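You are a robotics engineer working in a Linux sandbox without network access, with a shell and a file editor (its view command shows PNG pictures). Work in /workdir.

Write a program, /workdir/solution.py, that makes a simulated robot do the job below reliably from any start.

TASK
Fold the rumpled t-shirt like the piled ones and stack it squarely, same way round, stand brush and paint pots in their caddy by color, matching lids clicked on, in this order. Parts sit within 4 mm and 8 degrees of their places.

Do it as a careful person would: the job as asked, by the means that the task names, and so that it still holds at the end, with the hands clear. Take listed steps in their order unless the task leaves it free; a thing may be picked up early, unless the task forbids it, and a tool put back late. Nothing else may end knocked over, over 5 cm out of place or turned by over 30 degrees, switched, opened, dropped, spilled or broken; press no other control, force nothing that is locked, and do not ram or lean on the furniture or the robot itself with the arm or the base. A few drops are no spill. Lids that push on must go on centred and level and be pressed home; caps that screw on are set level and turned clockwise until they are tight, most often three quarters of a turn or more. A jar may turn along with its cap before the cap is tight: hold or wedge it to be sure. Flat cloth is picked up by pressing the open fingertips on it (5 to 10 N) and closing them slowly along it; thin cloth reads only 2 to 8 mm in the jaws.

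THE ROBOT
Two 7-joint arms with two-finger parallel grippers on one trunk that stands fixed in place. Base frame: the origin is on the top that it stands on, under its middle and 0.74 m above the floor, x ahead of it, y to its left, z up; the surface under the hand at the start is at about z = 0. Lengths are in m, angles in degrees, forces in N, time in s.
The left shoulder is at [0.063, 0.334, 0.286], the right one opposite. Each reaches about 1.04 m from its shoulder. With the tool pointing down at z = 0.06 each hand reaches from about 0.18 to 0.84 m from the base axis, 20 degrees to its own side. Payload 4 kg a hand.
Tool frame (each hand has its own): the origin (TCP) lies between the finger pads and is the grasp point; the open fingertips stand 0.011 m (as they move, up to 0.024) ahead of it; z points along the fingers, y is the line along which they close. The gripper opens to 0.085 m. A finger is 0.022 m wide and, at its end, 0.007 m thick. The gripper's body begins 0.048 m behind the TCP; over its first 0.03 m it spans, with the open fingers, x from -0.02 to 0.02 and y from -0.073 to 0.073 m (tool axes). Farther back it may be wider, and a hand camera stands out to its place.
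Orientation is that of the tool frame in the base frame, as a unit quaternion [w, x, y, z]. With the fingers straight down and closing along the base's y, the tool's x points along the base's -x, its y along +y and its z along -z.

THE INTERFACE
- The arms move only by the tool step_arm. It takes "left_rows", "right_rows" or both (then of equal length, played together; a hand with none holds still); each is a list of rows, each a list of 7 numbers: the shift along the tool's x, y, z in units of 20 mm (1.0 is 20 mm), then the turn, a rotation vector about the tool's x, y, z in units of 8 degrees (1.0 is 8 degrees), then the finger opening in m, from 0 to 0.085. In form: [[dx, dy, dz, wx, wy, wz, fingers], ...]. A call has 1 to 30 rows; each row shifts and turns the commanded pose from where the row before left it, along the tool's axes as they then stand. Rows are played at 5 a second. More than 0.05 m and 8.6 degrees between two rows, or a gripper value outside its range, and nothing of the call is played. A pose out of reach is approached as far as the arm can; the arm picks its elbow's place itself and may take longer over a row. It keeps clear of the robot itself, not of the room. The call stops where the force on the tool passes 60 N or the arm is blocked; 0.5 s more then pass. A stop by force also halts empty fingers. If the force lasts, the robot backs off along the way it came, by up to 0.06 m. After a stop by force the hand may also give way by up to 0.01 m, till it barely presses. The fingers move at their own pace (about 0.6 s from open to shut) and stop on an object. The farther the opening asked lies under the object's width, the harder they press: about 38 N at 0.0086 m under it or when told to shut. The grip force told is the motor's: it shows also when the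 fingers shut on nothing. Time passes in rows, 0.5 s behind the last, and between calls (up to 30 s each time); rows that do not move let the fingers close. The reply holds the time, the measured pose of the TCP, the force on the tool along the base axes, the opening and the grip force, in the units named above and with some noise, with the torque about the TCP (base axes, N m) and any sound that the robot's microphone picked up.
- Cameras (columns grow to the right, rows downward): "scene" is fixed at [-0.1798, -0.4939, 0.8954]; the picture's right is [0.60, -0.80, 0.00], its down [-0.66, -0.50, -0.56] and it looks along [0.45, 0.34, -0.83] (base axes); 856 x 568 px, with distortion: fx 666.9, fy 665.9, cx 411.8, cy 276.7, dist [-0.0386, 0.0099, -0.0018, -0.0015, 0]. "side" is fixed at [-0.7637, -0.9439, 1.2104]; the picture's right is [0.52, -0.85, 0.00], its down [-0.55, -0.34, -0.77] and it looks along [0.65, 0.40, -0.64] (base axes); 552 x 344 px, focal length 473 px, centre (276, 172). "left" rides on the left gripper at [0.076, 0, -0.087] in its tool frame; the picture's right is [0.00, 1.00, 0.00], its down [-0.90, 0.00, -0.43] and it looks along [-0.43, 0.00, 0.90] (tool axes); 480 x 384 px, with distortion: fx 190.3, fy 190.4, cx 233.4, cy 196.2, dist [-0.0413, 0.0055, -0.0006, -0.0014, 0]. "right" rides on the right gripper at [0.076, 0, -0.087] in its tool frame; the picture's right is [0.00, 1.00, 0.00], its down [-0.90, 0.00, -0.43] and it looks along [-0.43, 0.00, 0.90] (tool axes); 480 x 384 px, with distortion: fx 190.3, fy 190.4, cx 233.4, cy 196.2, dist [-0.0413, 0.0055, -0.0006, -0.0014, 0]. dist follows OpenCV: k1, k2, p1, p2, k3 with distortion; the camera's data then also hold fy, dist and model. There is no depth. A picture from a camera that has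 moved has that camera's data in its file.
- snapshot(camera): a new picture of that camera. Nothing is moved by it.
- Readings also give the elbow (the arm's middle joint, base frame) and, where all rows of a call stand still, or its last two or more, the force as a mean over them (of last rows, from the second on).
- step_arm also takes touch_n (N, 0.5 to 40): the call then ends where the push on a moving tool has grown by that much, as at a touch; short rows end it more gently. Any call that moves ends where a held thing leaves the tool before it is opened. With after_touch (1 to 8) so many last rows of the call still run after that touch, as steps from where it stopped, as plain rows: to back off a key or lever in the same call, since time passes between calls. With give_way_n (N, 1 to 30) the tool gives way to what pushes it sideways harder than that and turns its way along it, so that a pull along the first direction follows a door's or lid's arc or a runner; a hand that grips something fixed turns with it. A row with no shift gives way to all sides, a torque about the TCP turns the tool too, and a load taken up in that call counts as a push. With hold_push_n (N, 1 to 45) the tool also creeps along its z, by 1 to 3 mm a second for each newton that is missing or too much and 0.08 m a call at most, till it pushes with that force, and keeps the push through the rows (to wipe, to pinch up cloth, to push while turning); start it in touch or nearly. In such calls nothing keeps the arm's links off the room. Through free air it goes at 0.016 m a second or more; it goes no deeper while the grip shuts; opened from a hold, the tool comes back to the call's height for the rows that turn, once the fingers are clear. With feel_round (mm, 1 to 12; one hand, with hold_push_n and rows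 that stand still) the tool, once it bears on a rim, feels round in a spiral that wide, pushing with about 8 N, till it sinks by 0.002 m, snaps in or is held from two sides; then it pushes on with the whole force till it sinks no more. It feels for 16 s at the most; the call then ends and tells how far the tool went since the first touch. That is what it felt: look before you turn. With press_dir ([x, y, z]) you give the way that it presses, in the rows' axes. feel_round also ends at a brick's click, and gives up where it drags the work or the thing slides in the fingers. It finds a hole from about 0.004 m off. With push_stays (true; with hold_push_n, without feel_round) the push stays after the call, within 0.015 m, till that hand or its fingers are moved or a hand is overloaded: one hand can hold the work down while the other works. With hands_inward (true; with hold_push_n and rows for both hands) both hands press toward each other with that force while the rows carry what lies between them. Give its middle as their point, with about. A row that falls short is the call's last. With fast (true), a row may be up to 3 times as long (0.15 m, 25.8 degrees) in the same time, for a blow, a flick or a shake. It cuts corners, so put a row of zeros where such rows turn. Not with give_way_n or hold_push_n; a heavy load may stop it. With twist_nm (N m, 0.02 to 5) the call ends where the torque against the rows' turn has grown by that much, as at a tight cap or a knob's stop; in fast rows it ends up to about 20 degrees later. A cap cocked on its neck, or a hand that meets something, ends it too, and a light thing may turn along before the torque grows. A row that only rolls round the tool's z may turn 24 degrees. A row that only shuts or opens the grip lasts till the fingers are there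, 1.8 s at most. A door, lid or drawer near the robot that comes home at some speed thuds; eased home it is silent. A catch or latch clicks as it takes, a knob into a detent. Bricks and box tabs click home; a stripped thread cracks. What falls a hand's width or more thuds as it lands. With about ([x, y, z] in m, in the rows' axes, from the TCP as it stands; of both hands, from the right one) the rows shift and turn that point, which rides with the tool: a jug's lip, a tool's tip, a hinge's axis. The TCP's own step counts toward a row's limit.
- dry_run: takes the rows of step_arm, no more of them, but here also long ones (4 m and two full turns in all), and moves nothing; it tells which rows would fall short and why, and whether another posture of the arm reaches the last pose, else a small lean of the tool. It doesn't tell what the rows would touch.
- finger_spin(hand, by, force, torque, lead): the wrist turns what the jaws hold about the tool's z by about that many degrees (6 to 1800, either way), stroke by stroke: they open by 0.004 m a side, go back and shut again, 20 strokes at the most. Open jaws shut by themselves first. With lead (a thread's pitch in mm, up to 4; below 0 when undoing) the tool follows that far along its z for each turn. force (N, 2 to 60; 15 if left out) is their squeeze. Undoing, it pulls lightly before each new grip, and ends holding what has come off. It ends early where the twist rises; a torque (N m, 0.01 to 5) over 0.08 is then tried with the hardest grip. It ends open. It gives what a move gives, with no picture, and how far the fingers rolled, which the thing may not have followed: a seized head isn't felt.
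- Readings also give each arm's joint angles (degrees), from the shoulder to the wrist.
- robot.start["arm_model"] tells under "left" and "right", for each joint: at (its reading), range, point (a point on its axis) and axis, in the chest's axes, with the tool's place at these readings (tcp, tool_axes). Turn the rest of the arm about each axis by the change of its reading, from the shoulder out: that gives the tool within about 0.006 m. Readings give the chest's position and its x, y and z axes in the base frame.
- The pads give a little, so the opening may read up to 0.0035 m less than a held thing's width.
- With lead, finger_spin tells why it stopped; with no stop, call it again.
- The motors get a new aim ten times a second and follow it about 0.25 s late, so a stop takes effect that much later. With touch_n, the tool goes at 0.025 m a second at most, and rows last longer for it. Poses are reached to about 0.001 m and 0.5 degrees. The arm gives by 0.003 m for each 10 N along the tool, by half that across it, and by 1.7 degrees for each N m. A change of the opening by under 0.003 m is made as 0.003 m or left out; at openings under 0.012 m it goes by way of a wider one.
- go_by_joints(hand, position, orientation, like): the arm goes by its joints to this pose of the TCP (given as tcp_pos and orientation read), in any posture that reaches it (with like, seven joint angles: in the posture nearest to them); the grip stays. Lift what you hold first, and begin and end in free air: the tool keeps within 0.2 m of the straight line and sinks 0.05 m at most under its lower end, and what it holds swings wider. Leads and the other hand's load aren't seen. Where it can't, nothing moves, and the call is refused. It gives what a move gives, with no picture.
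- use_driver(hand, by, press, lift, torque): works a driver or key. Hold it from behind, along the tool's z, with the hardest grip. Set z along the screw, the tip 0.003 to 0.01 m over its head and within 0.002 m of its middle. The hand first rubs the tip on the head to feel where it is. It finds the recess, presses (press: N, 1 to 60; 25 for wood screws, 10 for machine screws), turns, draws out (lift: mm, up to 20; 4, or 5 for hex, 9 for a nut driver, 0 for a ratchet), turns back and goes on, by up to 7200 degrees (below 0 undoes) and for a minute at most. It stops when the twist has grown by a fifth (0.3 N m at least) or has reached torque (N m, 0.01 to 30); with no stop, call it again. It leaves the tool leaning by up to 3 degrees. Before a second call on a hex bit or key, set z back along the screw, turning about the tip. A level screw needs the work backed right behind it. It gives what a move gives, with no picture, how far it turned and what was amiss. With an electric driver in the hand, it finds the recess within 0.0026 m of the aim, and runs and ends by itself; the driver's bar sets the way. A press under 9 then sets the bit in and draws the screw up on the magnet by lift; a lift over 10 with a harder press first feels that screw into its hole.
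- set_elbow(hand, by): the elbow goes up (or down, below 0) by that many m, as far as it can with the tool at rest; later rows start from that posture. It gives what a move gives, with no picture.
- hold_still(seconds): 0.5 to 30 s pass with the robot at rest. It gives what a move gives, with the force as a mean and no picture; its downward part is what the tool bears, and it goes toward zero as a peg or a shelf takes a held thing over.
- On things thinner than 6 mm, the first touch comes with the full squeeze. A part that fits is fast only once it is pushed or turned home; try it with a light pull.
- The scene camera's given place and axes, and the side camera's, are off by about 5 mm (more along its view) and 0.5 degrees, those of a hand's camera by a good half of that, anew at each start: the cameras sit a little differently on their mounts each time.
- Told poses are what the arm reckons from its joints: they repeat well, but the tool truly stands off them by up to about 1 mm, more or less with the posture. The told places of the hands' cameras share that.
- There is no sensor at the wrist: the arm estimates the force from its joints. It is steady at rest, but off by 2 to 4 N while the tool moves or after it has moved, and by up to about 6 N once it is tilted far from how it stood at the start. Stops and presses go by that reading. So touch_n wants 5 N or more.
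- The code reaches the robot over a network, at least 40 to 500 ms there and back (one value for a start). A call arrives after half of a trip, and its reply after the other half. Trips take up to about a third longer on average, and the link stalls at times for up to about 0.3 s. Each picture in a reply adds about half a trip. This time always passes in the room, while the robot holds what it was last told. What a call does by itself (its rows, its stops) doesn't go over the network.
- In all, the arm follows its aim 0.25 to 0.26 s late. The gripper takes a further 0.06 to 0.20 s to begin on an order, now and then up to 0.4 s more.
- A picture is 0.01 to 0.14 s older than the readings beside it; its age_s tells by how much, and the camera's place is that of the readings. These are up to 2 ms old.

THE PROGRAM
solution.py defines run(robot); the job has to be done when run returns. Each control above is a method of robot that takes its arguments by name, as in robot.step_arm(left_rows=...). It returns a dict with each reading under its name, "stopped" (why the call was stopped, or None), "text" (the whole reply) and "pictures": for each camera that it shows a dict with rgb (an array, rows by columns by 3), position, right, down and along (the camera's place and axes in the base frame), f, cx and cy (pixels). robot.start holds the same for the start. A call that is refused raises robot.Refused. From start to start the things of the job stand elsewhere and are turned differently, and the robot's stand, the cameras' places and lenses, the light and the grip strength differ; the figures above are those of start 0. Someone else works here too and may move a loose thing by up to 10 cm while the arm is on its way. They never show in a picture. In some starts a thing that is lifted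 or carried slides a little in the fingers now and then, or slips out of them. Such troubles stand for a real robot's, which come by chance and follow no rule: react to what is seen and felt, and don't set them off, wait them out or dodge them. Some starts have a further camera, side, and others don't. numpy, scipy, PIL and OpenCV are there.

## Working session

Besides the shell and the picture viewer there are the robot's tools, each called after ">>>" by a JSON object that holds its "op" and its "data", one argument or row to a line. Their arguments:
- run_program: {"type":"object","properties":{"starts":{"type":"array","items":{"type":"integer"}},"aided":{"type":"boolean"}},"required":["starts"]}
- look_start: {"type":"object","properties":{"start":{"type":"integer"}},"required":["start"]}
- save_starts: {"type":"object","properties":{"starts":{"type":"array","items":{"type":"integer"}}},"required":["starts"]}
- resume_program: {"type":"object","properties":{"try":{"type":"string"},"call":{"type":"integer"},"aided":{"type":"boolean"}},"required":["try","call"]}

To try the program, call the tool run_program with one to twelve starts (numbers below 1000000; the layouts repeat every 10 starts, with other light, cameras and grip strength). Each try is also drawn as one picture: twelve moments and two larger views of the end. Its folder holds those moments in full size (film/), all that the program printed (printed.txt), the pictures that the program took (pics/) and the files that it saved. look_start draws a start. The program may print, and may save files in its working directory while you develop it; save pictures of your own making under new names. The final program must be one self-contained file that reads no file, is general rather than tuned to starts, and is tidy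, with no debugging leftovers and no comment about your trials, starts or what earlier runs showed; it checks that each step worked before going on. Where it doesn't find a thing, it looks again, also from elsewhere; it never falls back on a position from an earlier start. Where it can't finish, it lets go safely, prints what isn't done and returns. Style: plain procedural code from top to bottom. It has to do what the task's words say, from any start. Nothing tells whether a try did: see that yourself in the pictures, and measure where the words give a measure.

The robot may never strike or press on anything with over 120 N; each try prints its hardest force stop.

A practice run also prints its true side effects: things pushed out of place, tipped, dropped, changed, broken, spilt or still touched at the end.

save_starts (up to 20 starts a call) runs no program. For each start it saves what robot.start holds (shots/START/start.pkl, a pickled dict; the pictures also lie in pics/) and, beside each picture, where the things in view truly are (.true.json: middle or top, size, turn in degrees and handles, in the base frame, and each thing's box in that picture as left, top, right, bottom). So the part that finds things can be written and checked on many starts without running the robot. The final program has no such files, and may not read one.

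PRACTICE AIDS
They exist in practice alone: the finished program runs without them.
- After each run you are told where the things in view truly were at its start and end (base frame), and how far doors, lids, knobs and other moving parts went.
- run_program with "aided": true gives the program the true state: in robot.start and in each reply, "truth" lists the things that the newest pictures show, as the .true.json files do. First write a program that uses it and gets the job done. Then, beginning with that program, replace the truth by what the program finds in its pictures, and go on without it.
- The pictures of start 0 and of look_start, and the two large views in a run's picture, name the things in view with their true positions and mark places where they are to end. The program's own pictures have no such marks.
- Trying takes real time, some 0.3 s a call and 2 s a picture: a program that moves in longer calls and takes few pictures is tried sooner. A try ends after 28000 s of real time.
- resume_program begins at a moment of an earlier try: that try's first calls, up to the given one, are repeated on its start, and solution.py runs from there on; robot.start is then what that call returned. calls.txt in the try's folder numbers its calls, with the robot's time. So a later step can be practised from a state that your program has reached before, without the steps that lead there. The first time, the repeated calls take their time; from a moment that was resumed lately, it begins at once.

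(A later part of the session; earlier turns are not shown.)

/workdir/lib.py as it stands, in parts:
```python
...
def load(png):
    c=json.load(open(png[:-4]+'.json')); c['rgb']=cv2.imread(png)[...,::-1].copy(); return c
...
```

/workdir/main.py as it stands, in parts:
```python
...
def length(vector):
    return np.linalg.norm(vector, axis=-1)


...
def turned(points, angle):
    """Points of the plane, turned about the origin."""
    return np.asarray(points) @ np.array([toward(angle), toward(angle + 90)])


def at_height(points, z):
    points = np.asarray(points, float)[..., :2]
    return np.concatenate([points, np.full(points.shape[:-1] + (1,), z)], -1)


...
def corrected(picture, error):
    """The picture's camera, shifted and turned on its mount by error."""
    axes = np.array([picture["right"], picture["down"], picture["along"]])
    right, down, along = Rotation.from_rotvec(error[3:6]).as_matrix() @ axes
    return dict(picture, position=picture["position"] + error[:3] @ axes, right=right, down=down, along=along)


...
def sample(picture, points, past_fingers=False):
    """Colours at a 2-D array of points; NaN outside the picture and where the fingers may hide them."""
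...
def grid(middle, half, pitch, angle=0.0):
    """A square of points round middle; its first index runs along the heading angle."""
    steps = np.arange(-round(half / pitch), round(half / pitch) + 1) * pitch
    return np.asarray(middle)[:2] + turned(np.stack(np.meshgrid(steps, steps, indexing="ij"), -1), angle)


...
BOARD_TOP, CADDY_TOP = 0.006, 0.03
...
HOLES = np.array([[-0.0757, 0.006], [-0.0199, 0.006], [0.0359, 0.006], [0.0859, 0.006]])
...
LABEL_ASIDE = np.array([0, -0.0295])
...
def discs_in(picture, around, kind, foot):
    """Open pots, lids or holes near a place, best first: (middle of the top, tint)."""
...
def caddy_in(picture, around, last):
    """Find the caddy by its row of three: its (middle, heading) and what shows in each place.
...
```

```bash
cd /workdir; cat dev.py; cat lib.py; cat mont.py; cat t8.py
```

```text
import numpy as np, time, os, sys, cv2, builtins
from scipy.spatial.transform import Rotation as Rot
from lib import *
np.set_printoptions(precision=3, suppress=True, linewidth=200)
G={}
def log(*a):
    with open('log.txt','a') as f: builtins.print(*a,file=f)
BASE={'left':np.array([0.06,0.33]),'right':np.array([0.06,-0.33])}
def quatR(q): return Rot.from_quat([q[1],q[2],q[3],q[0]]).as_matrix()
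def Rquat(R):
    q=Rot.from_matrix(R).as_quat(); return [float(q[3]),float(q[0]),float(q[1]),float(q[2])]
def dirv(a): return np.array([np.cos(np.radians(a)),np.sin(np.radians(a))])
def ang(v): return np.degrees(np.arctan2(v[1],v[0]))
def toolR(s):
    return Rot.from_rotvec(np.radians([s[5],-s[4],0])).as_matrix()@Rot.from_euler('z',s[3],degrees=True).as_matrix()@np.diag([-1.,1,-1])
def heading(h,p):
    a=ang(np.array(p[:2])-BASE[h])
    return (a+225)%360-225 if h=='left' else (a+135)%360-135
def state(h):
    S=G['S']; p=np.array(S[h+'_tcp_pos']); R=quatR(S[h+'_orientation']); z=R[:,2]
    t=np.degrees(np.arccos(np.clip(-z[2],-1,1))); lean=z[:2]/max(np.hypot(*z[:2]),1e-9)*t
    R0=Rot.from_rotvec(np.radians([lean[1],-lean[0],0])).as_matrix().T@R
    yaw=ang(-R0[:2,0]); q=S[h+'_joint angles']
    guess=heading(h,p)+180+(q[6] if h=='right' else -q[6])
    if h in G['yaw']: guess=G['yaw'][h]
    yaw+=360*np.round((guess-yaw)/360)
    return np.array([*p,yaw,*lean,G['g'][h]])
def init(robot):
    G['r']=robot; G['S']=dict(robot.start); G['yaw']={}
    G['g']={h:(0.085 if robot.start[h+'_opening']>0.08 else 0.0 if robot.start[h+'_opening']<0.012 else robot.start[h+'_opening']) for h in ('left','right')}
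    G['truth']=robot.start.get('truth'); G['n']=0
def upd(r):
    G['S'].update(r); G['n']+=1
    if r.get('truth'): G['truth']=r['truth']
    return r
def W(p=None,yaw=None,g=None,lean=None,z=None):
    s=np.full(7,np.nan)
    if p is not None: s[:len(p)]=p
    if z is not None: s[2]=z
    if yaw is not None: s[3]=yaw
    if lean is not None: s[4:6]=lean
    if g is not None: s[6]=g
    return s
def row(a,b):
    Ra,Rb=toolR(a),toolR(b)
    return [float(x) for x in [*(Ra.T@(b[:3]-a[:3])/0.02),*(Rot.from_matrix(Ra.T@Rb).as_rotvec(degrees=True)/8),b[6]]]
def build(ways,step=0.04,turn=8):
    hands=[h for h in ('left','right') if any(h in w for w in ways)]
    cur={h:state(h) for h in hands}; rows={h:[] for h in hands}
    for w in ways:
        nxt={h:np.where(np.isnan(w[h]),cur[h],w[h]) if h in w else cur[h] for h in hands}
        n=w.get('n',1)
        for h in hands:
            d=nxt[h]-cur[h]
            n=max(n,int(np.ceil(np.linalg.norm(d[:3])/w.get('step',step)-1e-6)),int(np.ceil(np.linalg.norm(d[3:6])/turn-1e-6)))
        for h in hands:
            ss=np.linspace(cur[h],nxt[h],n+1)
            if not w.get('slow'): ss[:,6]=nxt[h][6]
            rows[h]+=[row(a,b) for a,b in zip(ss,ss[1:])]
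        cur=nxt
    return rows,cur
def path(*ways,step=0.04,turn=8,**k):
    rows,cur=build(ways,step,turn)
    n=len(next(iter(rows.values()))); t=time.time()
    for i in range(0,n,30):
        r=upd(G['r'].step_arm(**{h+'_rows':rs[i:i+30] for h,rs in rows.items()},**k))
        for h in rows: G['yaw'].pop(h,None)
        if r['stopped']: log('  STOPPED',r['stopped'][:90]); break
    for h in rows:
        G['g'][h]=cur[h][6]; s=state(h); e=s-cur[h]
        log(f"#{G['n']} t={r['time_s']} rt={time.time()-t:.0f} {h[0]} {s[:3]} y{s[3]:.0f} err {np.round(e[:3]*1000)} {np.linalg.norm(e[3:6]):.0f} F {r[h+'_wrist_force']} o {r[h+'_opening']} {r[h+'_gripper_force']} q {np.round(r[h+'_joint angles']).astype(int)}")
    extra=[l[:170] for l in r['text'].split('\n') if not l.startswith(('left_','right_','chest','time_s','stop')) and 'allow a turn' not in l]
    if extra: log('  TXT',extra)
    return r
def move(h,p=None,yaw=None,g=None,lean=None,z=None,n=1,slow=False,**k):
    return path({h:W(p,yaw,g,lean,z),'n':n,'slow':slow},**k)
def snap(c):
    r=upd(G['r'].snapshot(camera=c)); return r['pictures'][c]
def thing(name):
    for t in G['truth'] or []:
        if t['name']==name: return t
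def shirt():
    t=thing('purple t-shirt'); log('  SHIRT',{k:v for k,v in t.items() if k not in('name','box','corners')} if t else None); return t
def dry(*ways,**k):
    rows,_=build(ways,**k)
    return G['r'].dry_run(**{h+'_rows':rs for h,rs in rows.items()})['text']
def hold(s): return upd(G['r'].hold_still(seconds=s))
def tip(g): return np.interp(g,[0,0.012,0.025,0.04,0.055,0.07,0.085],[0.0242,0.0245,0.0242,0.0227,0.0203,0.0165,0.0112])
def pinch(pts,g=0.05,press=0.001,z0=0.,n=4):
    """hands are above their points"""
    path({h:W(p[:2],z=z0+tip(g)+0.012,g=g) for h,p in pts.items()},{**{h:W(z=z0+tip(g)-press) for h in pts},'step':0.007},
         *[{h:W(z=z0+tip(k)-press,g=k) for h in pts} for k in np.linspace(g,0,n+1)[1:]],{**{h:W() for h in pts},'n':1})
def startno(): return int(os.getcwd().split('start')[-1].split('_')[0])
def uv(u,v,z=None):
    p=[(u+v)/2**.5,(v-u)/2**.5]
    return np.array(p if z is None else p+[z])
def touv(p): return np.array([(p[0]-p[1])/2**.5,(p[0]+p[1])/2**.5])
def runno(): return int(os.path.basename(os.getcwd()).split('_')[0])
def low(g,lean):
    t=np.radians(np.linalg.norm(lean)); return tip(g)*np.cos(t)+0.011*np.sin(t)
def pinch2(pts,g=0.03,press=0.001,z0=0.,n=3,lean=(0,0)):
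    """pts: where the fingertips' lowest edge is to be"""
    lean=np.array(lean,float); t=np.radians(np.linalg.norm(lean)); d=lean/max(np.linalg.norm(lean),1e-9)
    def at(p,k,up): return [*(np.array(p[:2])-d*(tip(k)*np.sin(t)-0.011*np.cos(t)*(t>0.1))),z0+low(k,lean)+up]
    return path({h:W(at(p,g,0.012),g=g,lean=lean) for h,p in pts.items()},{**{h:W(at(p,g,-press)) for h,p in pts.items()},'step':0.007},
         *[{h:W(at(p,k,-press+0.0004*(i%2)),g=k) for h,p in pts.items()} for i,k in enumerate(list(np.linspace(g,0,n+1)[1:])+[0,0,0])])
def pinch3(pts,g=0.03,press=0.001,z0=0.):
    return path({h:W(p[:2],z=z0+tip(g)+0.012,g=g) for h,p in pts.items()},{**{h:W(z=z0+tip(g)-press) for h in pts},'step':0.007},
         {**{h:W(z=z0+0.0243-press,g=0) for h in pts},'n':1})
def arc(moves,lean=(0,0),n=10,hf=0.7,zend=0.012,z0=0.):
    ways=[]
    for t in np.linspace(0,1,n+1)[1:]:
        w={}
        for h,(a,b) in moves.items():
            r=np.linalg.norm(b-a)/2; s=(1-np.cos(np.pi*t))/2; L=np.array(lean,float)*t; la=np.radians(np.linalg.norm(L)); d=L/max(np.linalg.norm(L),1e-9)
            w[h]=W([*(a+(b-a)*s-d*0.024*np.sin(la)),z0+hf*r*np.sin(np.pi*t)+zend*t+0.024*np.cos(la)],lean=L)
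        ways.append(w)
    return ways
import numpy as np, cv2, json, pickle
def project(cam, P):
    P=np.asarray(P,float)-np.asarray(cam['position'])
    z=P@np.asarray(cam['along']); x=P@np.asarray(cam['right'])/z; y=P@np.asarray(cam['down'])/z
    k1,k2,p1,p2,k3=cam.get('dist',[0]*5)
    r2=x*x+y*y; k=1+r2*(k1+r2*(k2+r2*k3))
    xd=x*k+2*p1*x*y+p2*(r2+2*x*x); yd=y*k+p1*(r2+2*y*y)+2*p2*x*y
    return np.stack([cam['f']*xd+cam['cx'], cam.get('fy',cam['f'])*yd+cam['cy']],-1), z
def topdown(cam,x0,x1,y0,y1,res,z=0):
    xs=np.arange(x1,x0,-res); ys=np.arange(y1,y0,-res)
    X,Y=np.meshgrid(xs,ys,indexing='ij')
    uv,d=project(cam,np.stack([X,Y,np.full_like(X,z)],-1))
    uv[d<0.02]=-10
    return cv2.remap(cam['rgb'],uv[...,0].astype('f'),uv[...,1].astype('f'),cv2.INTER_CUBIC)
def grid(im,x0,x1,y0,y1,res,step=0.1):
    im=im.copy()
    for x in np.arange(np.ceil(x0/step)*step,x1,step):
        r=int((x1-x)/res); cv2.line(im,(0,r),(im.shape[1],r),(0,255,255),1); cv2.putText(im,f'{x:.2f}',(2,r-2),0,0.4,(255,255,255),1)
    for y in np.arange(np.ceil(y0/step)*step,y1,step):
        c=int((y1-y)/res); cv2.line(im,(c,0),(c,im.shape[0]),(0,255,255),1); cv2.putText(im,f'{y:.2f}',(c+2,12),0,0.4,(255,255,255),1)
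    return im
def load(png):
    c=json.load(open(png[:-4]+'.json')); c['rgb']=cv2.imread(png)[...,::-1].copy(); return c
def save(name,rgb): cv2.imwrite(name,rgb[...,::-1])
def rect(cam,c,ang,w,h,res=0.001,z=0.004):
    """top view centred on c, 'up' along heading ang"""
    up=np.array([np.cos(np.radians(ang)),np.sin(np.radians(ang))]); rt=np.array([up[1],-up[0]])
    a=(np.arange(int(w/res))-w/res/2)*res; b=(h/res/2-np.arange(int(h/res)))*res
    P=np.array(c[:2])+a[None,:,None]*rt+b[:,None,None]*up
    uv,d=project(cam,np.concatenate([P,np.full(P.shape[:2]+(1,),z)],-1)); uv[d<0.02]=-10
    return cv2.remap(cam['rgb'],uv[...,0].astype('f'),uv[...,1].astype('f'),cv2.INTER_CUBIC)
def ticks(im,res=0.001,step=0.05):
    im=im.copy(); H,W=im.shape[:2]; s=step/res
    for i in range(-20,21):
        for j in range(-20,21):
            cv2.drawMarker(im,(int(W/2+i*s),int(H/2+j*s)),(0,255,255),cv2.MARKER_CROSS,9 if i==0 or j==0 else 3)
    return im
import sys,glob,cv2,numpy as np
# usage: mont.py out cols height files...
out,cols,H=sys.argv[1],int(sys.argv[2]),int(sys.argv[3])
ims=[]
for f in sys.argv[4:]:
    im=cv2.imread(f); im=cv2.resize(im,(int(im.shape[1]*H/im.shape[0]),H),interpolation=cv2.INTER_AREA if H<im.shape[0] else cv2.INTER_CUBIC)
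    cv2.putText(im,f.split('/')[-1][:-4],(3,14),0,0.5,(0,255,255),1); ims.append(im)
rows=[np.hstack(ims[i:i+cols]) for i in range(0,len(ims),cols)]
W=max(r.shape[1] for r in rows)
cv2.imwrite(out,np.vstack([np.pad(r,((0,0),(0,W-r.shape[1]),(0,0))) for r in rows]))
import glob,json,time,numpy as np,collections
from lib import load
from main import *
st=collections.defaultdict(lambda:[0,0]); miss=[]
sets=[(s,f) for s in (0,1,2,3,4,5,6,7,8,9,12,17) for f in sorted(glob.glob(f'runs/014_start{s}/pics/*right.png'))[1:]]
sets+=[(s,f) for s in (1,2,4,5,6,8) for f in sorted(glob.glob(f'runs/017_start{s}/pics/*right.png'))[1:9]]
for s,f in sets:
    T={t['name']:np.array(t['centre']) for t in json.load(open(f'runs/014_start{s}/truth.json'))}
    b=T['paint board'][:2]; p=corrected(load(f),np.zeros(6))
    hs=holes_of((b+0.0707,-45))
    for kind,ps in (('pot',[at_height(T[c+' paint pot'],0.05) for c in('orange','black','green')]),('lid',[at_height(T[c+' pot lid'],0.018) for c in('orange','black','green')]),('hole',hs[:3])):
        D=discs_in(p,b+0.02,kind,0.03 if kind=='hole' else 0.006)
        for j,q in enumerate(ps):
            uv=project(p,q); d=q-p['position']; a=np.degrees(np.arctan2(length(d[:2]),-d[2]))
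            rp=0.024*190/length(d)
            if not(rp<uv[1]<228-rp and 30<uv[0]<450): continue
            ok=any(length(m[:2]-q[:2])<0.012 for m,_ in D); k=(kind,int(a//12)*12); st[k][0]+=ok; st[k][1]+=1
            if not ok and a<24: miss.append((f[5:],kind,j,round(a)))
        st[kind,'false'][0]+=sum(min(length(m[:2]-q[:2]) for q in ps)>0.012 for m,_ in D)
for k in sorted(st,key=str): print(k,st[k],end='; ')
print(miss)
```

```bash
cd /workdir; ls runs; ls runs/018_start2 runs/018_start2/pics | head -80; cut -c1-230 runs/018_start2/log.txt | tail -50
```

```text
002_start5
003_start0
004_start0
005_start0
005_start16
005_start6
005_start8
006_start6
007_start6
008_start6
009_start6
010_start6
011_start6
012_start6
013_start6
014_start0
014_start1
014_start12
014_start17
014_start2
014_start3
014_start4
014_start5
014_start6
014_start7
014_start8
014_start9
015_start0
015_start3
015_start6
016_start1
016_start2
016_start4
016_start5
017_start1
017_start2
017_start4
017_start5
017_start6
017_start8
018_start1
018_start2
018_start5
018_start6
runs/018_start2:
calls.txt
film
film.png
log.txt
pics
printed.txt
solution.py

runs/018_start2/pics:
000_left.json
000_left.png
000_right.json
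000_right.png
000_scene.json
000_scene.png
000_side.json
000_side.png
004_right.json
004_right.png
006_right.json
006_right.png
009_right.json
009_right.png
011_right.json
011_right.png
014_right.json
014_right.png
016_right.json
016_right.png
018_right.json
018_right.png
020_right.json
020_right.png
033_right.json
033_right.png
035_right.json
035_right.png
038_right.json
038_right.png
040_right.json
040_right.png
052_right.json
052_right.png
054_right.json
054_right.png
057_right.json
057_right.png
059_right.json
059_right.png
061_right.json
061_right.png
064_right.json
064_right.png
066_right.json
066_right.png
069_right.json
069_right.png
071_right.json
071_right.png
#20 t=33.6 rt=46  r[0.2027, -0.5984, 0.0805] F[1.1, -1.1, 5.0] o=0.0169/21.7  
TAKE brush 3 -> [ 0.0003 -0.      0.0025]
#21 t=36.8 rt=51  r[0.4225, -0.499, 0.1363] F[0.3, 0.4, 1.4] o=0.0169/22.2  
#22 t=37.9 rt=54  r[0.4222, -0.4982, 0.1119] F[1.1, 0.1, 1.7] o=0.0169/22.2  
#23 t=40.9 rt=58 {'touch_n': 7} r[0.4219, -0.4986, 0.0846] F[1.2, 0.9, 3.7] o=0.0169/21.5 STOP stopped in row 12 (right hand): touch 
#24 t=42.0 rt=60  r[0.4219, -0.4986, 0.0845] F[1.2, 0.9, 3.3] o=0.0296/0.1  
#25 t=43.0 rt=62  r[0.4219, -0.4984, 0.1349] F[1.2, -0.8, -0.2] o=0.0296/0.0  
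#26 t=44.3 rt=63  r[0.3422, -0.4782, 0.1694] F[2.4, -0.8, 1.1] o=0.0296/0.0  
#27 snap right
CADDY_IN <pic> [ 0.3266 -0.4441] ([ 0.3573 -0.4418], -45.3944) -> (([ 0.3572 -0.4415], -45.4312), ((hole, [ 0.3084 -0.3835  0.03  ], [ 0.1485 -0.1186  1.7215]), (hole, [ 0.3475 -0.4231  0.03  ], [ 0.2206 -0.1869  1.5998]), (hole, 
#28 t=46.0 rt=67  r[0.4294, -0.5136, 0.1556] F[0.8, -0.3, 1.2] o=0.0296/0.1  
#29 snap right
IS_SEATED brush 3 -> True
#30 t=47.7 rt=69  r[0.3258, -0.4215, 0.1348] F[2.2, -2.3, 1.9] o=0.0296/0.1  
#31 snap right
TARGET_FOR pot 0 -> [ 0.3079 -0.3838  0.03  ]
#32 t=49.4 rt=73  r[0.3125, -0.545, 0.1341] F[1.0, 1.5, 0.6] o=0.0296/0.0  
#33 snap right
FIND_THING pot 0 -> [ 0.2939 -0.5059  0.05  ]
GRIP_YAW [ 0.2939 -0.5059  0.05  ] pot -> 294.5688
#34 t=51.1 rt=76  r[0.2942, -0.5059, 0.0807] F[1.3, -0.8, 1.9] o=0.0564/0.1  
#35 t=52.9 rt=78 {'touch_n': 9} r[0.2941, -0.506, 0.0558] F[1.4, 0.2, 2.6] o=0.0564/0.1  
#36 t=53.9 rt=81  r[0.2942, -0.5059, 0.0557] F[1.5, 0.4, 2.9] o=0.04/21.4  
TAKE pot 0 -> [ 0.0001 -0.      0.0057]
#37 t=56.0 rt=84  r[0.3065, -0.3838, 0.0912] F[0.8, -1.8, -0.1] o=0.04/22.3  
#38 t=56.8 rt=85  r[0.3082, -0.383, 0.0874] F[0.4, -0.8, 0.8] o=0.04/21.9  
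#39 t=59.5 rt=90 {'touch_n': 7} r[0.3086, -0.3838, 0.0618] F[0.6, -0.4, 2.7] o=0.04/22.0 STOP stopped in row 10 (right hand): touch 
#40 t=60.5 rt=92  r[0.3086, -0.3838, 0.0617] F[0.6, -0.6, 1.9] o=0.0512/0.0  
#41 t=61.5 rt=94  r[0.309, -0.3845, 0.135] F[2.3, -0.7, 0.3] o=0.0507/0.1  
#42 t=62.9 rt=95  r[0.3422, -0.4774, 0.1701] F[0.1, 0.2, 0.3] o=0.0507/0.1  
#43 snap right
CADDY_IN <pic> [ 0.3265 -0.4439] ([ 0.3572 -0.4415], -45.4312) -> (([ 0.3573 -0.4418], -45.7435), ((pot, [ 0.3091 -0.3835  0.056 ], [ 0.3905 -0.2212  2.0328]), (hole, [ 0.3474 -0.4233  0.03  ], [ 0.2249 -0.1902  1.6481]), (hole, [
IS_SEATED pot 0 -> False
#44 t=64.3 rt=98  r[0.3262, -0.4219, 0.1345] F[1.0, -1.6, 1.5] o=0.0507/0.0  
#45 snap right
TARGET_FOR pot 0 -> [ 0.3108 -0.3887  0.03  ]
#46 t=66.5 rt=102  r[0.3118, -0.544, 0.1348] F[0.9, -0.3, 1.5] o=0.0507/0.0  
#47 snap right
#48 t=68.9 rt=106  r[0.2884, -0.5428, 0.2505] F[1.3, 0.5, 0.9] o=0.0507/0.0  
#49 snap right
#50 t=70.6 rt=109  r[0.3527, -0.4371, 0.2495] F[1.3, -1.4, 0.4] o=0.0507/0.0  
#51 snap right
#52 t=73.8 rt=114  r[0.1719, -0.6086, 0.2486] F[0.2, 0.1, 1.8] o=0.0507/0.0  
#53 snap right
#54 t=76.3 rt=118  r[0.1958, -0.4648, 0.2503] F[0.9, -1.8, 0.2] o=0.0507/0.1  
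#55 snap right
#56 t=79.7 rt=122  r[0.4057, -0.3269, 0.2501] F[-0.3, -0.4, 1.8] o=0.0507/0.0  
#57 snap right
#58 t=83.8 rt=127  r[0.0497, -0.6149, 0.2504] F[0.9, -1.4, 2.1] o=0.0507/0.0  
#59 snap right
```

```bash
cd /workdir; python mont.py v/a.png 3 384 runs/018_start2/pics/{035,038,040}_right.png runs/018_start2/pics/052_right.png runs/018_start2/pics/054_right.png runs/018_start2/pics/011_right.png; grep -n "IS_SEATED\|FIND_THING\|TARGET" runs/018_start6/log.txt | cut -c1-200; grep CADDY_IN runs/018_start6/log.txt | tail -1; grep -n "IS_SEATED\|CADDY_IN\|STOP" runs/018_start5/log.txt | cut -c1-160
```

```text
16:TARGET_FOR brush 3 -> [ 0.5284 -0.4631  0.03  ]
21:FIND_THING brush 3 -> [ 0.3083 -0.5625  0.078 ]
37:IS_SEATED brush 3 -> True
40:TARGET_FOR pot 0 -> [ 0.4136 -0.3483  0.03  ]
43:FIND_THING pot 0 -> [ 0.4    -0.4701  0.05  ]
57:IS_SEATED pot 0 -> False
60:TARGET_FOR pot 0 -> [ 0.4164 -0.3532  0.03  ]
CADDY_IN <pic> [ 0.4323 -0.4085] ([ 0.463  -0.4061], -45.3105) -> (([ 0.4629 -0.4062], -45.6078), ((pot, [ 0.4144 -0.3479  0.056 ], [ 0.3847 -0.2136  1.9973]), (hole, [ 0.4532 -0.3877  0.03  ], [ 0.2177 -0.1768  1.6232]), (hole, [ 0.4924 -0.4276  0.03  ], [ 0.3011 -0.3278  1.5077])))
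4:CADDY_IN <pic> [ 0.3818 -0.4194] None -> (([ 0.429  -0.3665], -44.6918), ((hole, [ 0.3792 -0.3087  0.03  ], [ 0.1828 -0.1874  1.7202]), (hole, [ 0.419  -0.348
7:CADDY_IN <pic> [ 0.3983 -0.3692] None -> (([ 0.4283 -0.3667], -44.7884), ((hole, [ 0.3784 -0.3088  0.03  ], [ 0.1848 -0.1864  1.7105]), (hole, [ 0.4183 -0.348
29:#23 t=44.6 rt=61 {'touch_n': 7} r[0.4924, -0.4284, 0.0844] F[-0.7, -1.8, 2.0] o=0.0164/44.7 STOP stopped in row 13 (right hand): touch 
34:CADDY_IN <pic> [ 0.3964 -0.3735] ([ 0.4271 -0.3709], -44.7938) -> (([ 0.427  -0.3711], -44.7629), ((hole, [ 0.3775 -0.3136  0.03  ], [ 0.1777 -0.1928  1.754 
37:IS_SEATED brush 3 -> True
51:#39 t=65.8 rt=96 {'touch_n': 7} r[0.3788, -0.3144, 0.0743] F[0.9, -0.2, 0.2] o=0.0396/44.3 STOP stopped in row 7 (right hand): touch 
55:#43 t=87.4 rt=143 {'touch_n': 7} r[0.3649, -0.436, 0.0738] F[-1.7, -2.0, 2.7] o=0.0396/44.4 STOP stopped in row 3 (right hand): touch 
61:CADDY_IN <pic> [ 0.3963 -0.3737] ([ 0.427  -0.3711], -44.7629) -> (None, None)
64:CADDY_IN <pic> [ 0.427  -0.3711] ([ 0.427  -0.3711], -44.7629) -> (([ 0.437  -0.4615], -13.8437), ((pot, [ 0.3654 -0.438   0.056 ], [ 0.7438 -0.9976  1.7523]
67:CADDY_IN <pic> [ 0.4121 -0.4796] ([ 0.427  -0.3711], -44.7629) -> (([ 0.4366 -0.4622], -13.8104), ((pot, [ 0.365  -0.4386  0.056 ], [ 0.5728 -0.4444  1.907 ]
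68:IS_SEATED pot 0 -> True
84:#63 t=116.6 rt=187 {'touch_n': 7} r[0.4199, -0.4514, 0.0619] F[0.8, -1.2, 0.3] o=0.04/45.4 STOP stopped in row 11 (right hand): touch 
89:CADDY_IN <pic> [ 0.4117 -0.4803] ([ 0.4366 -0.4622], -13.8104) -> (([ 0.4365 -0.4615], -14.1667), ((pot, [ 0.3646 -0.4372  0.056 ], [ 0.6186 -0.524   1.8697]
90:IS_SEATED pot 1 -> True
106:#79 t=142.3 rt=231 {'touch_n': 7} r[0.4733, -0.4654, 0.0623] F[0.3, -2.3, 1.8] o=0.0396/44.9 STOP stopped in row 11 (right hand): touch 
111:CADDY_IN <pic> [ 0.4115 -0.4794] ([ 0.4365 -0.4615], -14.1667) -> (([ 0.4369 -0.462 ], -14.3306), ((pot, [ 0.3652 -0.4376  0.056 ], [ 0.5115 -0.3739  1.9309
112:IS_SEATED pot 2 -> True
129:#93 t=162.6 rt=265 {'touch_n': 7} r[0.3663, -0.4381, 0.0738] F[-1.8, -0.3, 0.6] o=0.0464/44.9 STOP stopped in row 7 (right hand): touch 
135:CADDY_IN <pic> [ 0.4118 -0.4798] ([ 0.4369 -0.462 ], -14.3306) -> (([ 0.4374 -0.4626], -14.3836), ((lid, [ 0.3658 -0.4382  0.061 ], [ 0.5499 -0.4275  1.9538
136:IS_SEATED lid 0 -> True
150:#108 t=186.3 rt=306 {'touch_n': 7} r[0.4225, -0.454, 0.0791] F[-0.8, -0.7, 0.1] o=0.0472/44.8 STOP stopped in row 6 (right hand): touch 
156:CADDY_IN <pic> [ 0.4123 -0.4804] ([ 0.4374 -0.4626], -14.3836) -> (([ 0.4381 -0.4629], -14.1694), ((lid, [ 0.3663 -0.4387  0.061 ], [ 0.551  -0.4352  1.9391
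157:IS_SEATED lid 1 -> True
171:#123 t=213.3 rt=361 {'touch_n': 7} r[0.4729, -0.4659, 0.0725] F[-0.6, -0.6, 1.8] o=0.0472/44.7 STOP stopped in row 7 (right hand): touch 
177:CADDY_IN <pic> [ 0.4131 -0.4808] ([ 0.4381 -0.4629], -14.1694) -> (([ 0.4389 -0.4633], -14.2864), ((lid, [ 0.3672 -0.4391  0.061 ], [ 0.5474 -0.4268  1.9368
178:IS_SEATED lid 2 -> True
```

View /workdir/v/a.png

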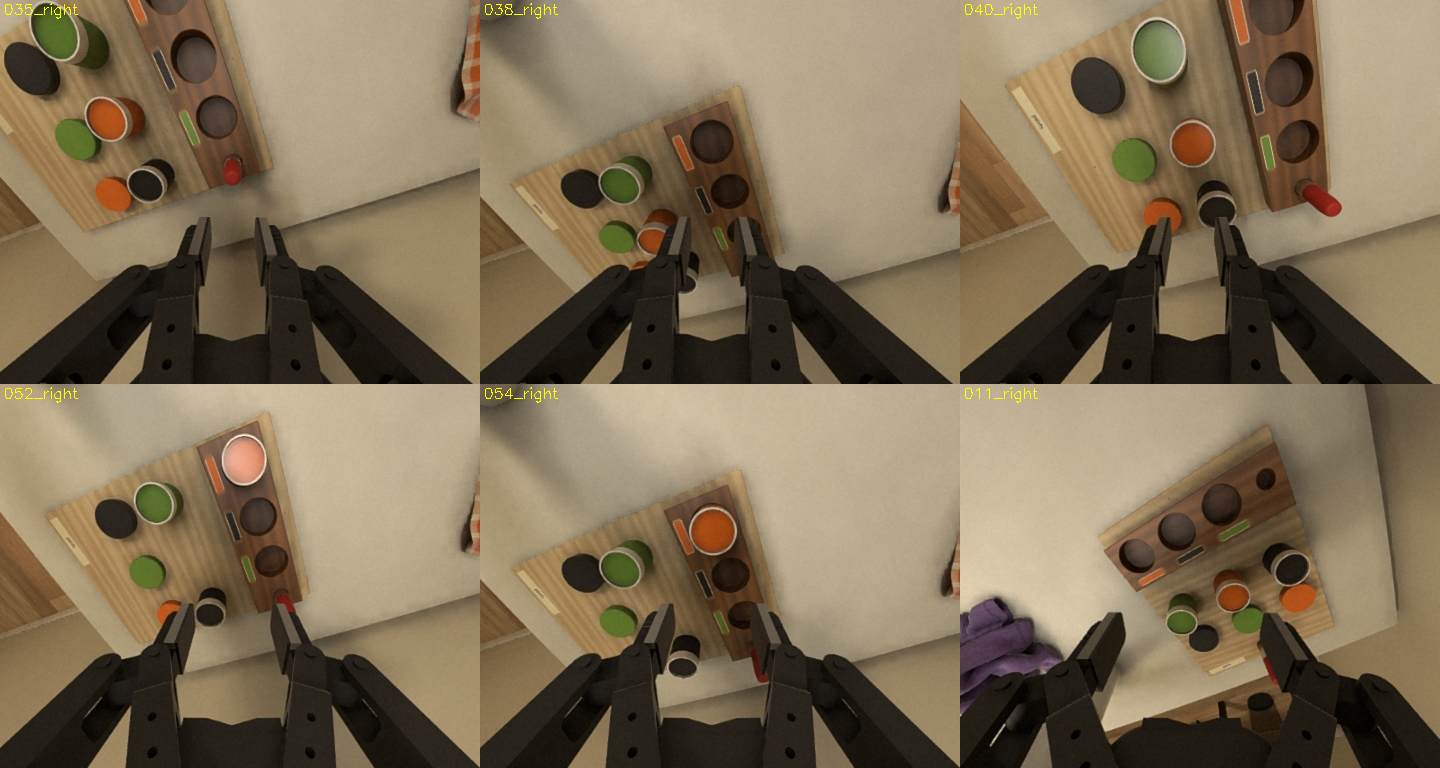

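```bash
cd /workdir; sed -n 38,62p runs/018_start5/log.txt | cut -c1-330; python mont.py v/a.png 3 384 $(ls runs/018_start5/pics/*right.png | sed -n 11,16p)
```

```text
#30 t=52.5 rt=74  r[0.4003, -0.3487, 0.1345] F[-1.7, -1.9, 1.4] o=0.0293/0.1  
#31 snap right
TARGET_FOR pot 0 -> [ 0.3778 -0.3131  0.03  ]
#32 t=54.6 rt=77  r[0.3871, -0.4702, 0.1343] F[0.0, -1.9, -0.7] o=0.0293/0.0  
#33 snap right
FIND_THING pot 0 -> [ 0.3635 -0.4351  0.05  ]
GRIP_YAW [ 0.3635 -0.4351  0.05  ] pot -> 304.1851
#34 t=57.0 rt=81  r[0.3645, -0.4343, 0.0811] F[0.1, -0.5, -0.9] o=0.056/0.0  
#35 t=59.0 rt=83 {'touch_n': 9} r[0.3637, -0.4351, 0.0558] F[1.4, -1.0, -0.9] o=0.056/0.1  
#36 t=60.4 rt=86  r[0.3639, -0.4353, 0.0563] F[1.1, -1.6, -0.6] o=0.0393/44.9  
TAKE pot 0 -> [ 0.0004 -0.      0.0063]
#37 t=62.6 rt=89  r[0.3768, -0.3125, 0.0915] F[-0.2, -2.9, -1.8] o=0.0396/44.7  
#38 t=63.5 rt=91  r[0.3782, -0.3133, 0.0896] F[-0.8, -0.3, 2.7] o=0.0396/44.7  
#39 t=65.8 rt=96 {'touch_n': 7} r[0.3788, -0.3144, 0.0743] F[0.9, -0.2, 0.2] o=0.0396/44.3 STOP stopped in row 7 (right hand): touch 
#40 t=83.1 rt=133 {'hold_push_n': 10, 'press_dir': [0.0009383274762892257, 0.0017666165491756623, 0.9999979993017563], 'feel_round': 5} r[0.3736, -0.3169, 0.0742] F[0.9, -5.7, 7.7] o=0.0396/44.6  ['the right tool went since the first touch: [-0.0052, -0.0022, -0.0001]']
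#41 t=85.1 rt=138  r[0.3608, -0.4331, 0.088] F[-0.8, 0.6, -0.2] o=0.0396/44.8  
#42 t=86.1 rt=140  r[0.3646, -0.436, 0.0737] F[-3.2, -0.8, 9.3] o=0.0396/44.7  
#43 t=87.4 rt=143 {'touch_n': 7} r[0.3649, -0.436, 0.0738] F[-1.7, -2.0, 2.7] o=0.0396/44.4 STOP stopped in row 3 (right hand): touch 
#44 t=88.6 rt=145  r[0.364, -0.4365, 0.0738] F[-0.3, -2.5, -0.5] o=0.0512/0.2  
#45 t=89.8 rt=147  r[0.3639, -0.4361, 0.1352] F[1.6, -1.6, 0.5] o=0.0516/0.1  
PUT_BACK pot 0 [ 0.0004 -0.      0.0063] -> None
#46 t=91.1 rt=148  r[0.4179, -0.4041, 0.1689] F[0.2, -2.4, 0.3] o=0.0512/0.1  
#47 snap right
CADDY_IN <pic> [ 0.3963 -0.3737] ([ 0.427  -0.3711], -44.7629) -> (None, None)
#48 t=93.3 rt=151  r[0.4416, -0.393, 0.2507] F[1.3, -1.9, 0.9] o=0.0512/0.1  
```

View /workdir/v/a.png

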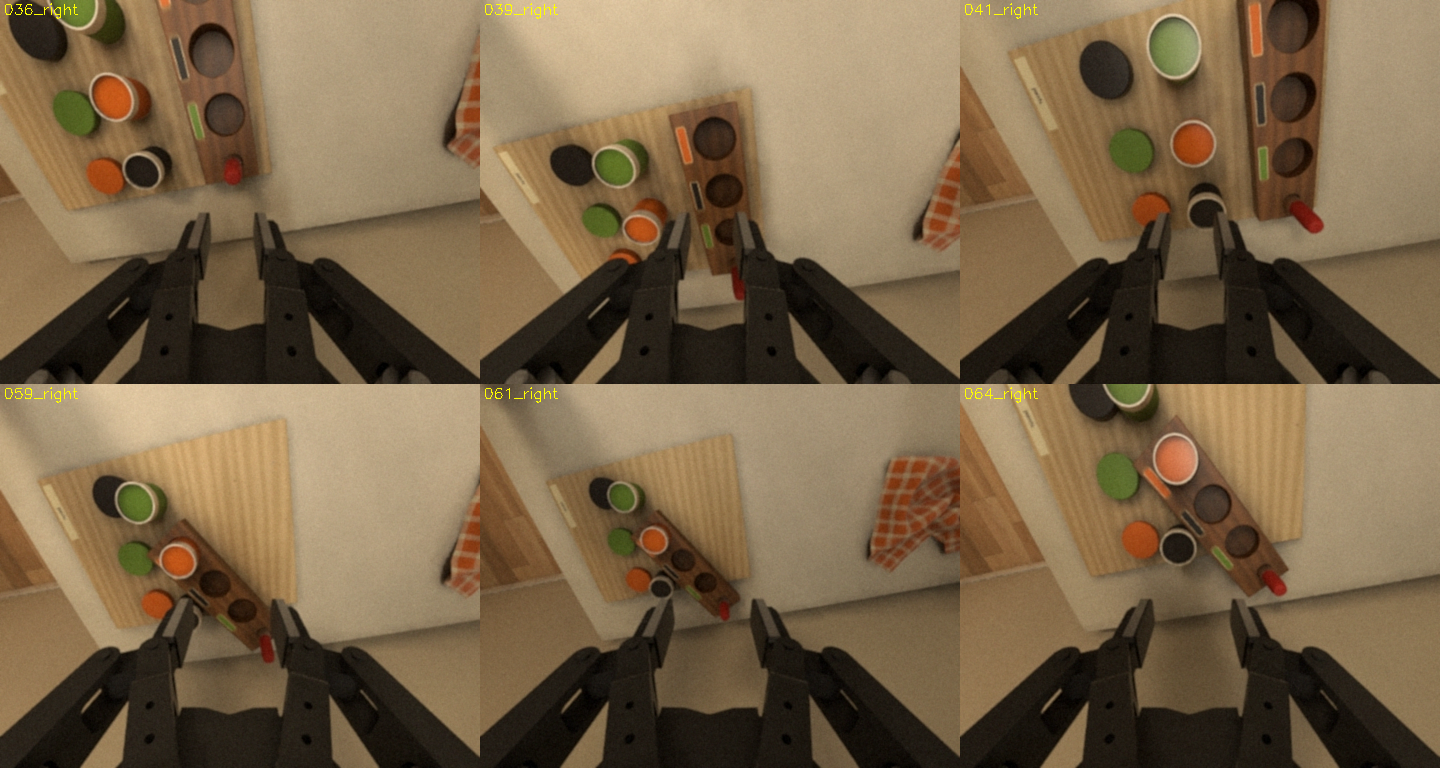

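```bash
cd /workdir; cat > t9.py <<'E'
import glob,json,numpy as np,collections,pickle
from lib import load
from main import *
np.set_printoptions(precision=0,suppress=True,linewidth=200)
def raw(picture, points):
    colours = sample(picture, points).reshape(-1, 3)
    return np.median(colours[np.argsort(colours.min(1))[:len(colours) // 3]], 0)
out=[]
sets=[(s,f) for s in (0,1,2,3,4,5,6,7,8,9,12,17) for f in sorted(glob.glob(f'runs/014_start{s}/pics/*right.png'))[1:]]
sets+=[(s,f) for s in (1,2,4,5,6,8) for f in sorted(glob.glob(f'runs/017_start{s}/pics/*right.png'))[1:12]]
for s,f in sets:
    T={t['name']:np.array(t['centre']) for t in json.load(open(f'runs/014_start{s}/truth.json'))}
    b=T['paint board'][:2]; p=corrected(load(f),np.zeros(6)); cad=(b+0.0707,-45)
    patch = grid((0, 0), 0.012, 0.002) * [1, 0.15] + LABEL_ASIDE
    for kind,ps in (('pot',[at_height(T[c+' paint pot'],0.05) for c in('orange','black','green')]),('lid',[at_height(T[c+' pot lid'],0.018) for c in('orange','black','green')])):
        for m,_ in discs_in(p,b+0.02,kind,0.006):
            for j,q in enumerate(ps):
                if length(m[:2]-q[:2])<0.012: out.append((s,kind,j,raw(p,at_height(grid(m,0.011,0.002),m[2]))))
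    c,_=caddy_in(p,cad[0],None)
    if c is not None:
        for j,h in enumerate(HOLES[:3]):
            r=raw(p,at_height(c[0]+turned(h+patch,c[1]),CADDY_TOP))
            if np.isfinite(r).all(): out.append((s,'label',j,r))
pickle.dump(out,open('v/col.pkl','wb'))
for s in (2,5,6):
  for j in range(3):
    for kind in ('label','pot','lid'):
        a=np.array([o[3] for o in out if o[:3]==(s,kind,j)]); 
        if len(a): a=a[np.argsort(a.sum(1))]; print(s,j,kind,len(a),a[0],a[len(a)//2],a[-1])
E
time python t9.py
```

```text
2 0 label 12 [168.  86.  44.] [178.  92.  47.] [191. 101.  54.]
2 0 pot 17 [109.  47.  10.] [144.  64.  21.] [173.  89.  46.]
2 0 lid 10 [137.  60.  18.] [161.  71.  22.] [182.  86.  32.]
2 1 label 12 [36. 31. 23.] [47. 40. 33.] [63. 56. 48.]
2 1 pot 13 [23. 18. 12.] [31. 25. 17.] [36. 31. 25.]
2 1 lid 12 [35. 30. 25.] [55. 49. 42.] [94. 89. 84.]
2 2 label 12 [68. 79. 27.] [83. 99. 39.] [102. 121.  59.]
2 2 pot 12 [67. 83. 29.] [75. 96. 35.] [135. 142. 110.]
2 2 lid 13 [81. 97. 37.] [ 84. 100.  41.] [107. 126.  66.]
5 0 label 9 [188.  95.  42.] [205. 103.  48.] [228. 116.  57.]
5 0 pot 12 [150.  62.  13.] [174.  76.  23.] [204. 125.  89.]
5 0 lid 9 [125.  51.  13.] [143.  61.  16.] [166.  80.  38.]
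5 1 label 9 [44. 31. 16.] [53. 45. 35.] [69. 60. 49.]
5 1 pot 9 [25. 18. 11.] [34. 26. 18.] [54. 48. 41.]
5 1 lid 14 [30. 23. 17.] [40. 33. 26.] [79. 72. 63.]
5 2 label 9 [87. 93. 34.] [ 96. 112.  43.] [102. 120.  49.]
5 2 pot 13 [ 84. 100.  32.] [106. 122.  52.] [145. 149. 105.]
5 2 lid 11 [72. 83. 31.] [79. 91. 33.] [109. 121.  67.]
6 0 label 9 [171.  87.  38.] [204. 110.  56.] [219. 117.  61.]
6 0 pot 12 [122.  52.  12.] [149.  73.  39.] [181. 107.  74.]
6 0 lid 9 [115.  51.  15.] [135.  62.  21.] [151.  74.  33.]
6 1 label 9 [40. 31. 19.] [58. 47. 35.] [59. 55. 50.]
6 1 pot 11 [22. 18. 12.] [31. 26. 18.] [37. 34. 29.]
6 1 lid 11 [35. 31. 27.] [47. 42. 35.] [75. 72. 70.]
6 2 label 9 [73. 90. 34.] [ 92. 113.  50.] [108. 134.  58.]
6 2 pot 12 [75. 93. 35.] [ 94. 111.  63.] [142. 155. 117.]
6 2 lid 11 [70. 84. 32.] [78. 97. 37.] [ 94. 113.  61.]
real	1m9.949s
user	1m2.324s
sys	0m7.645s
```

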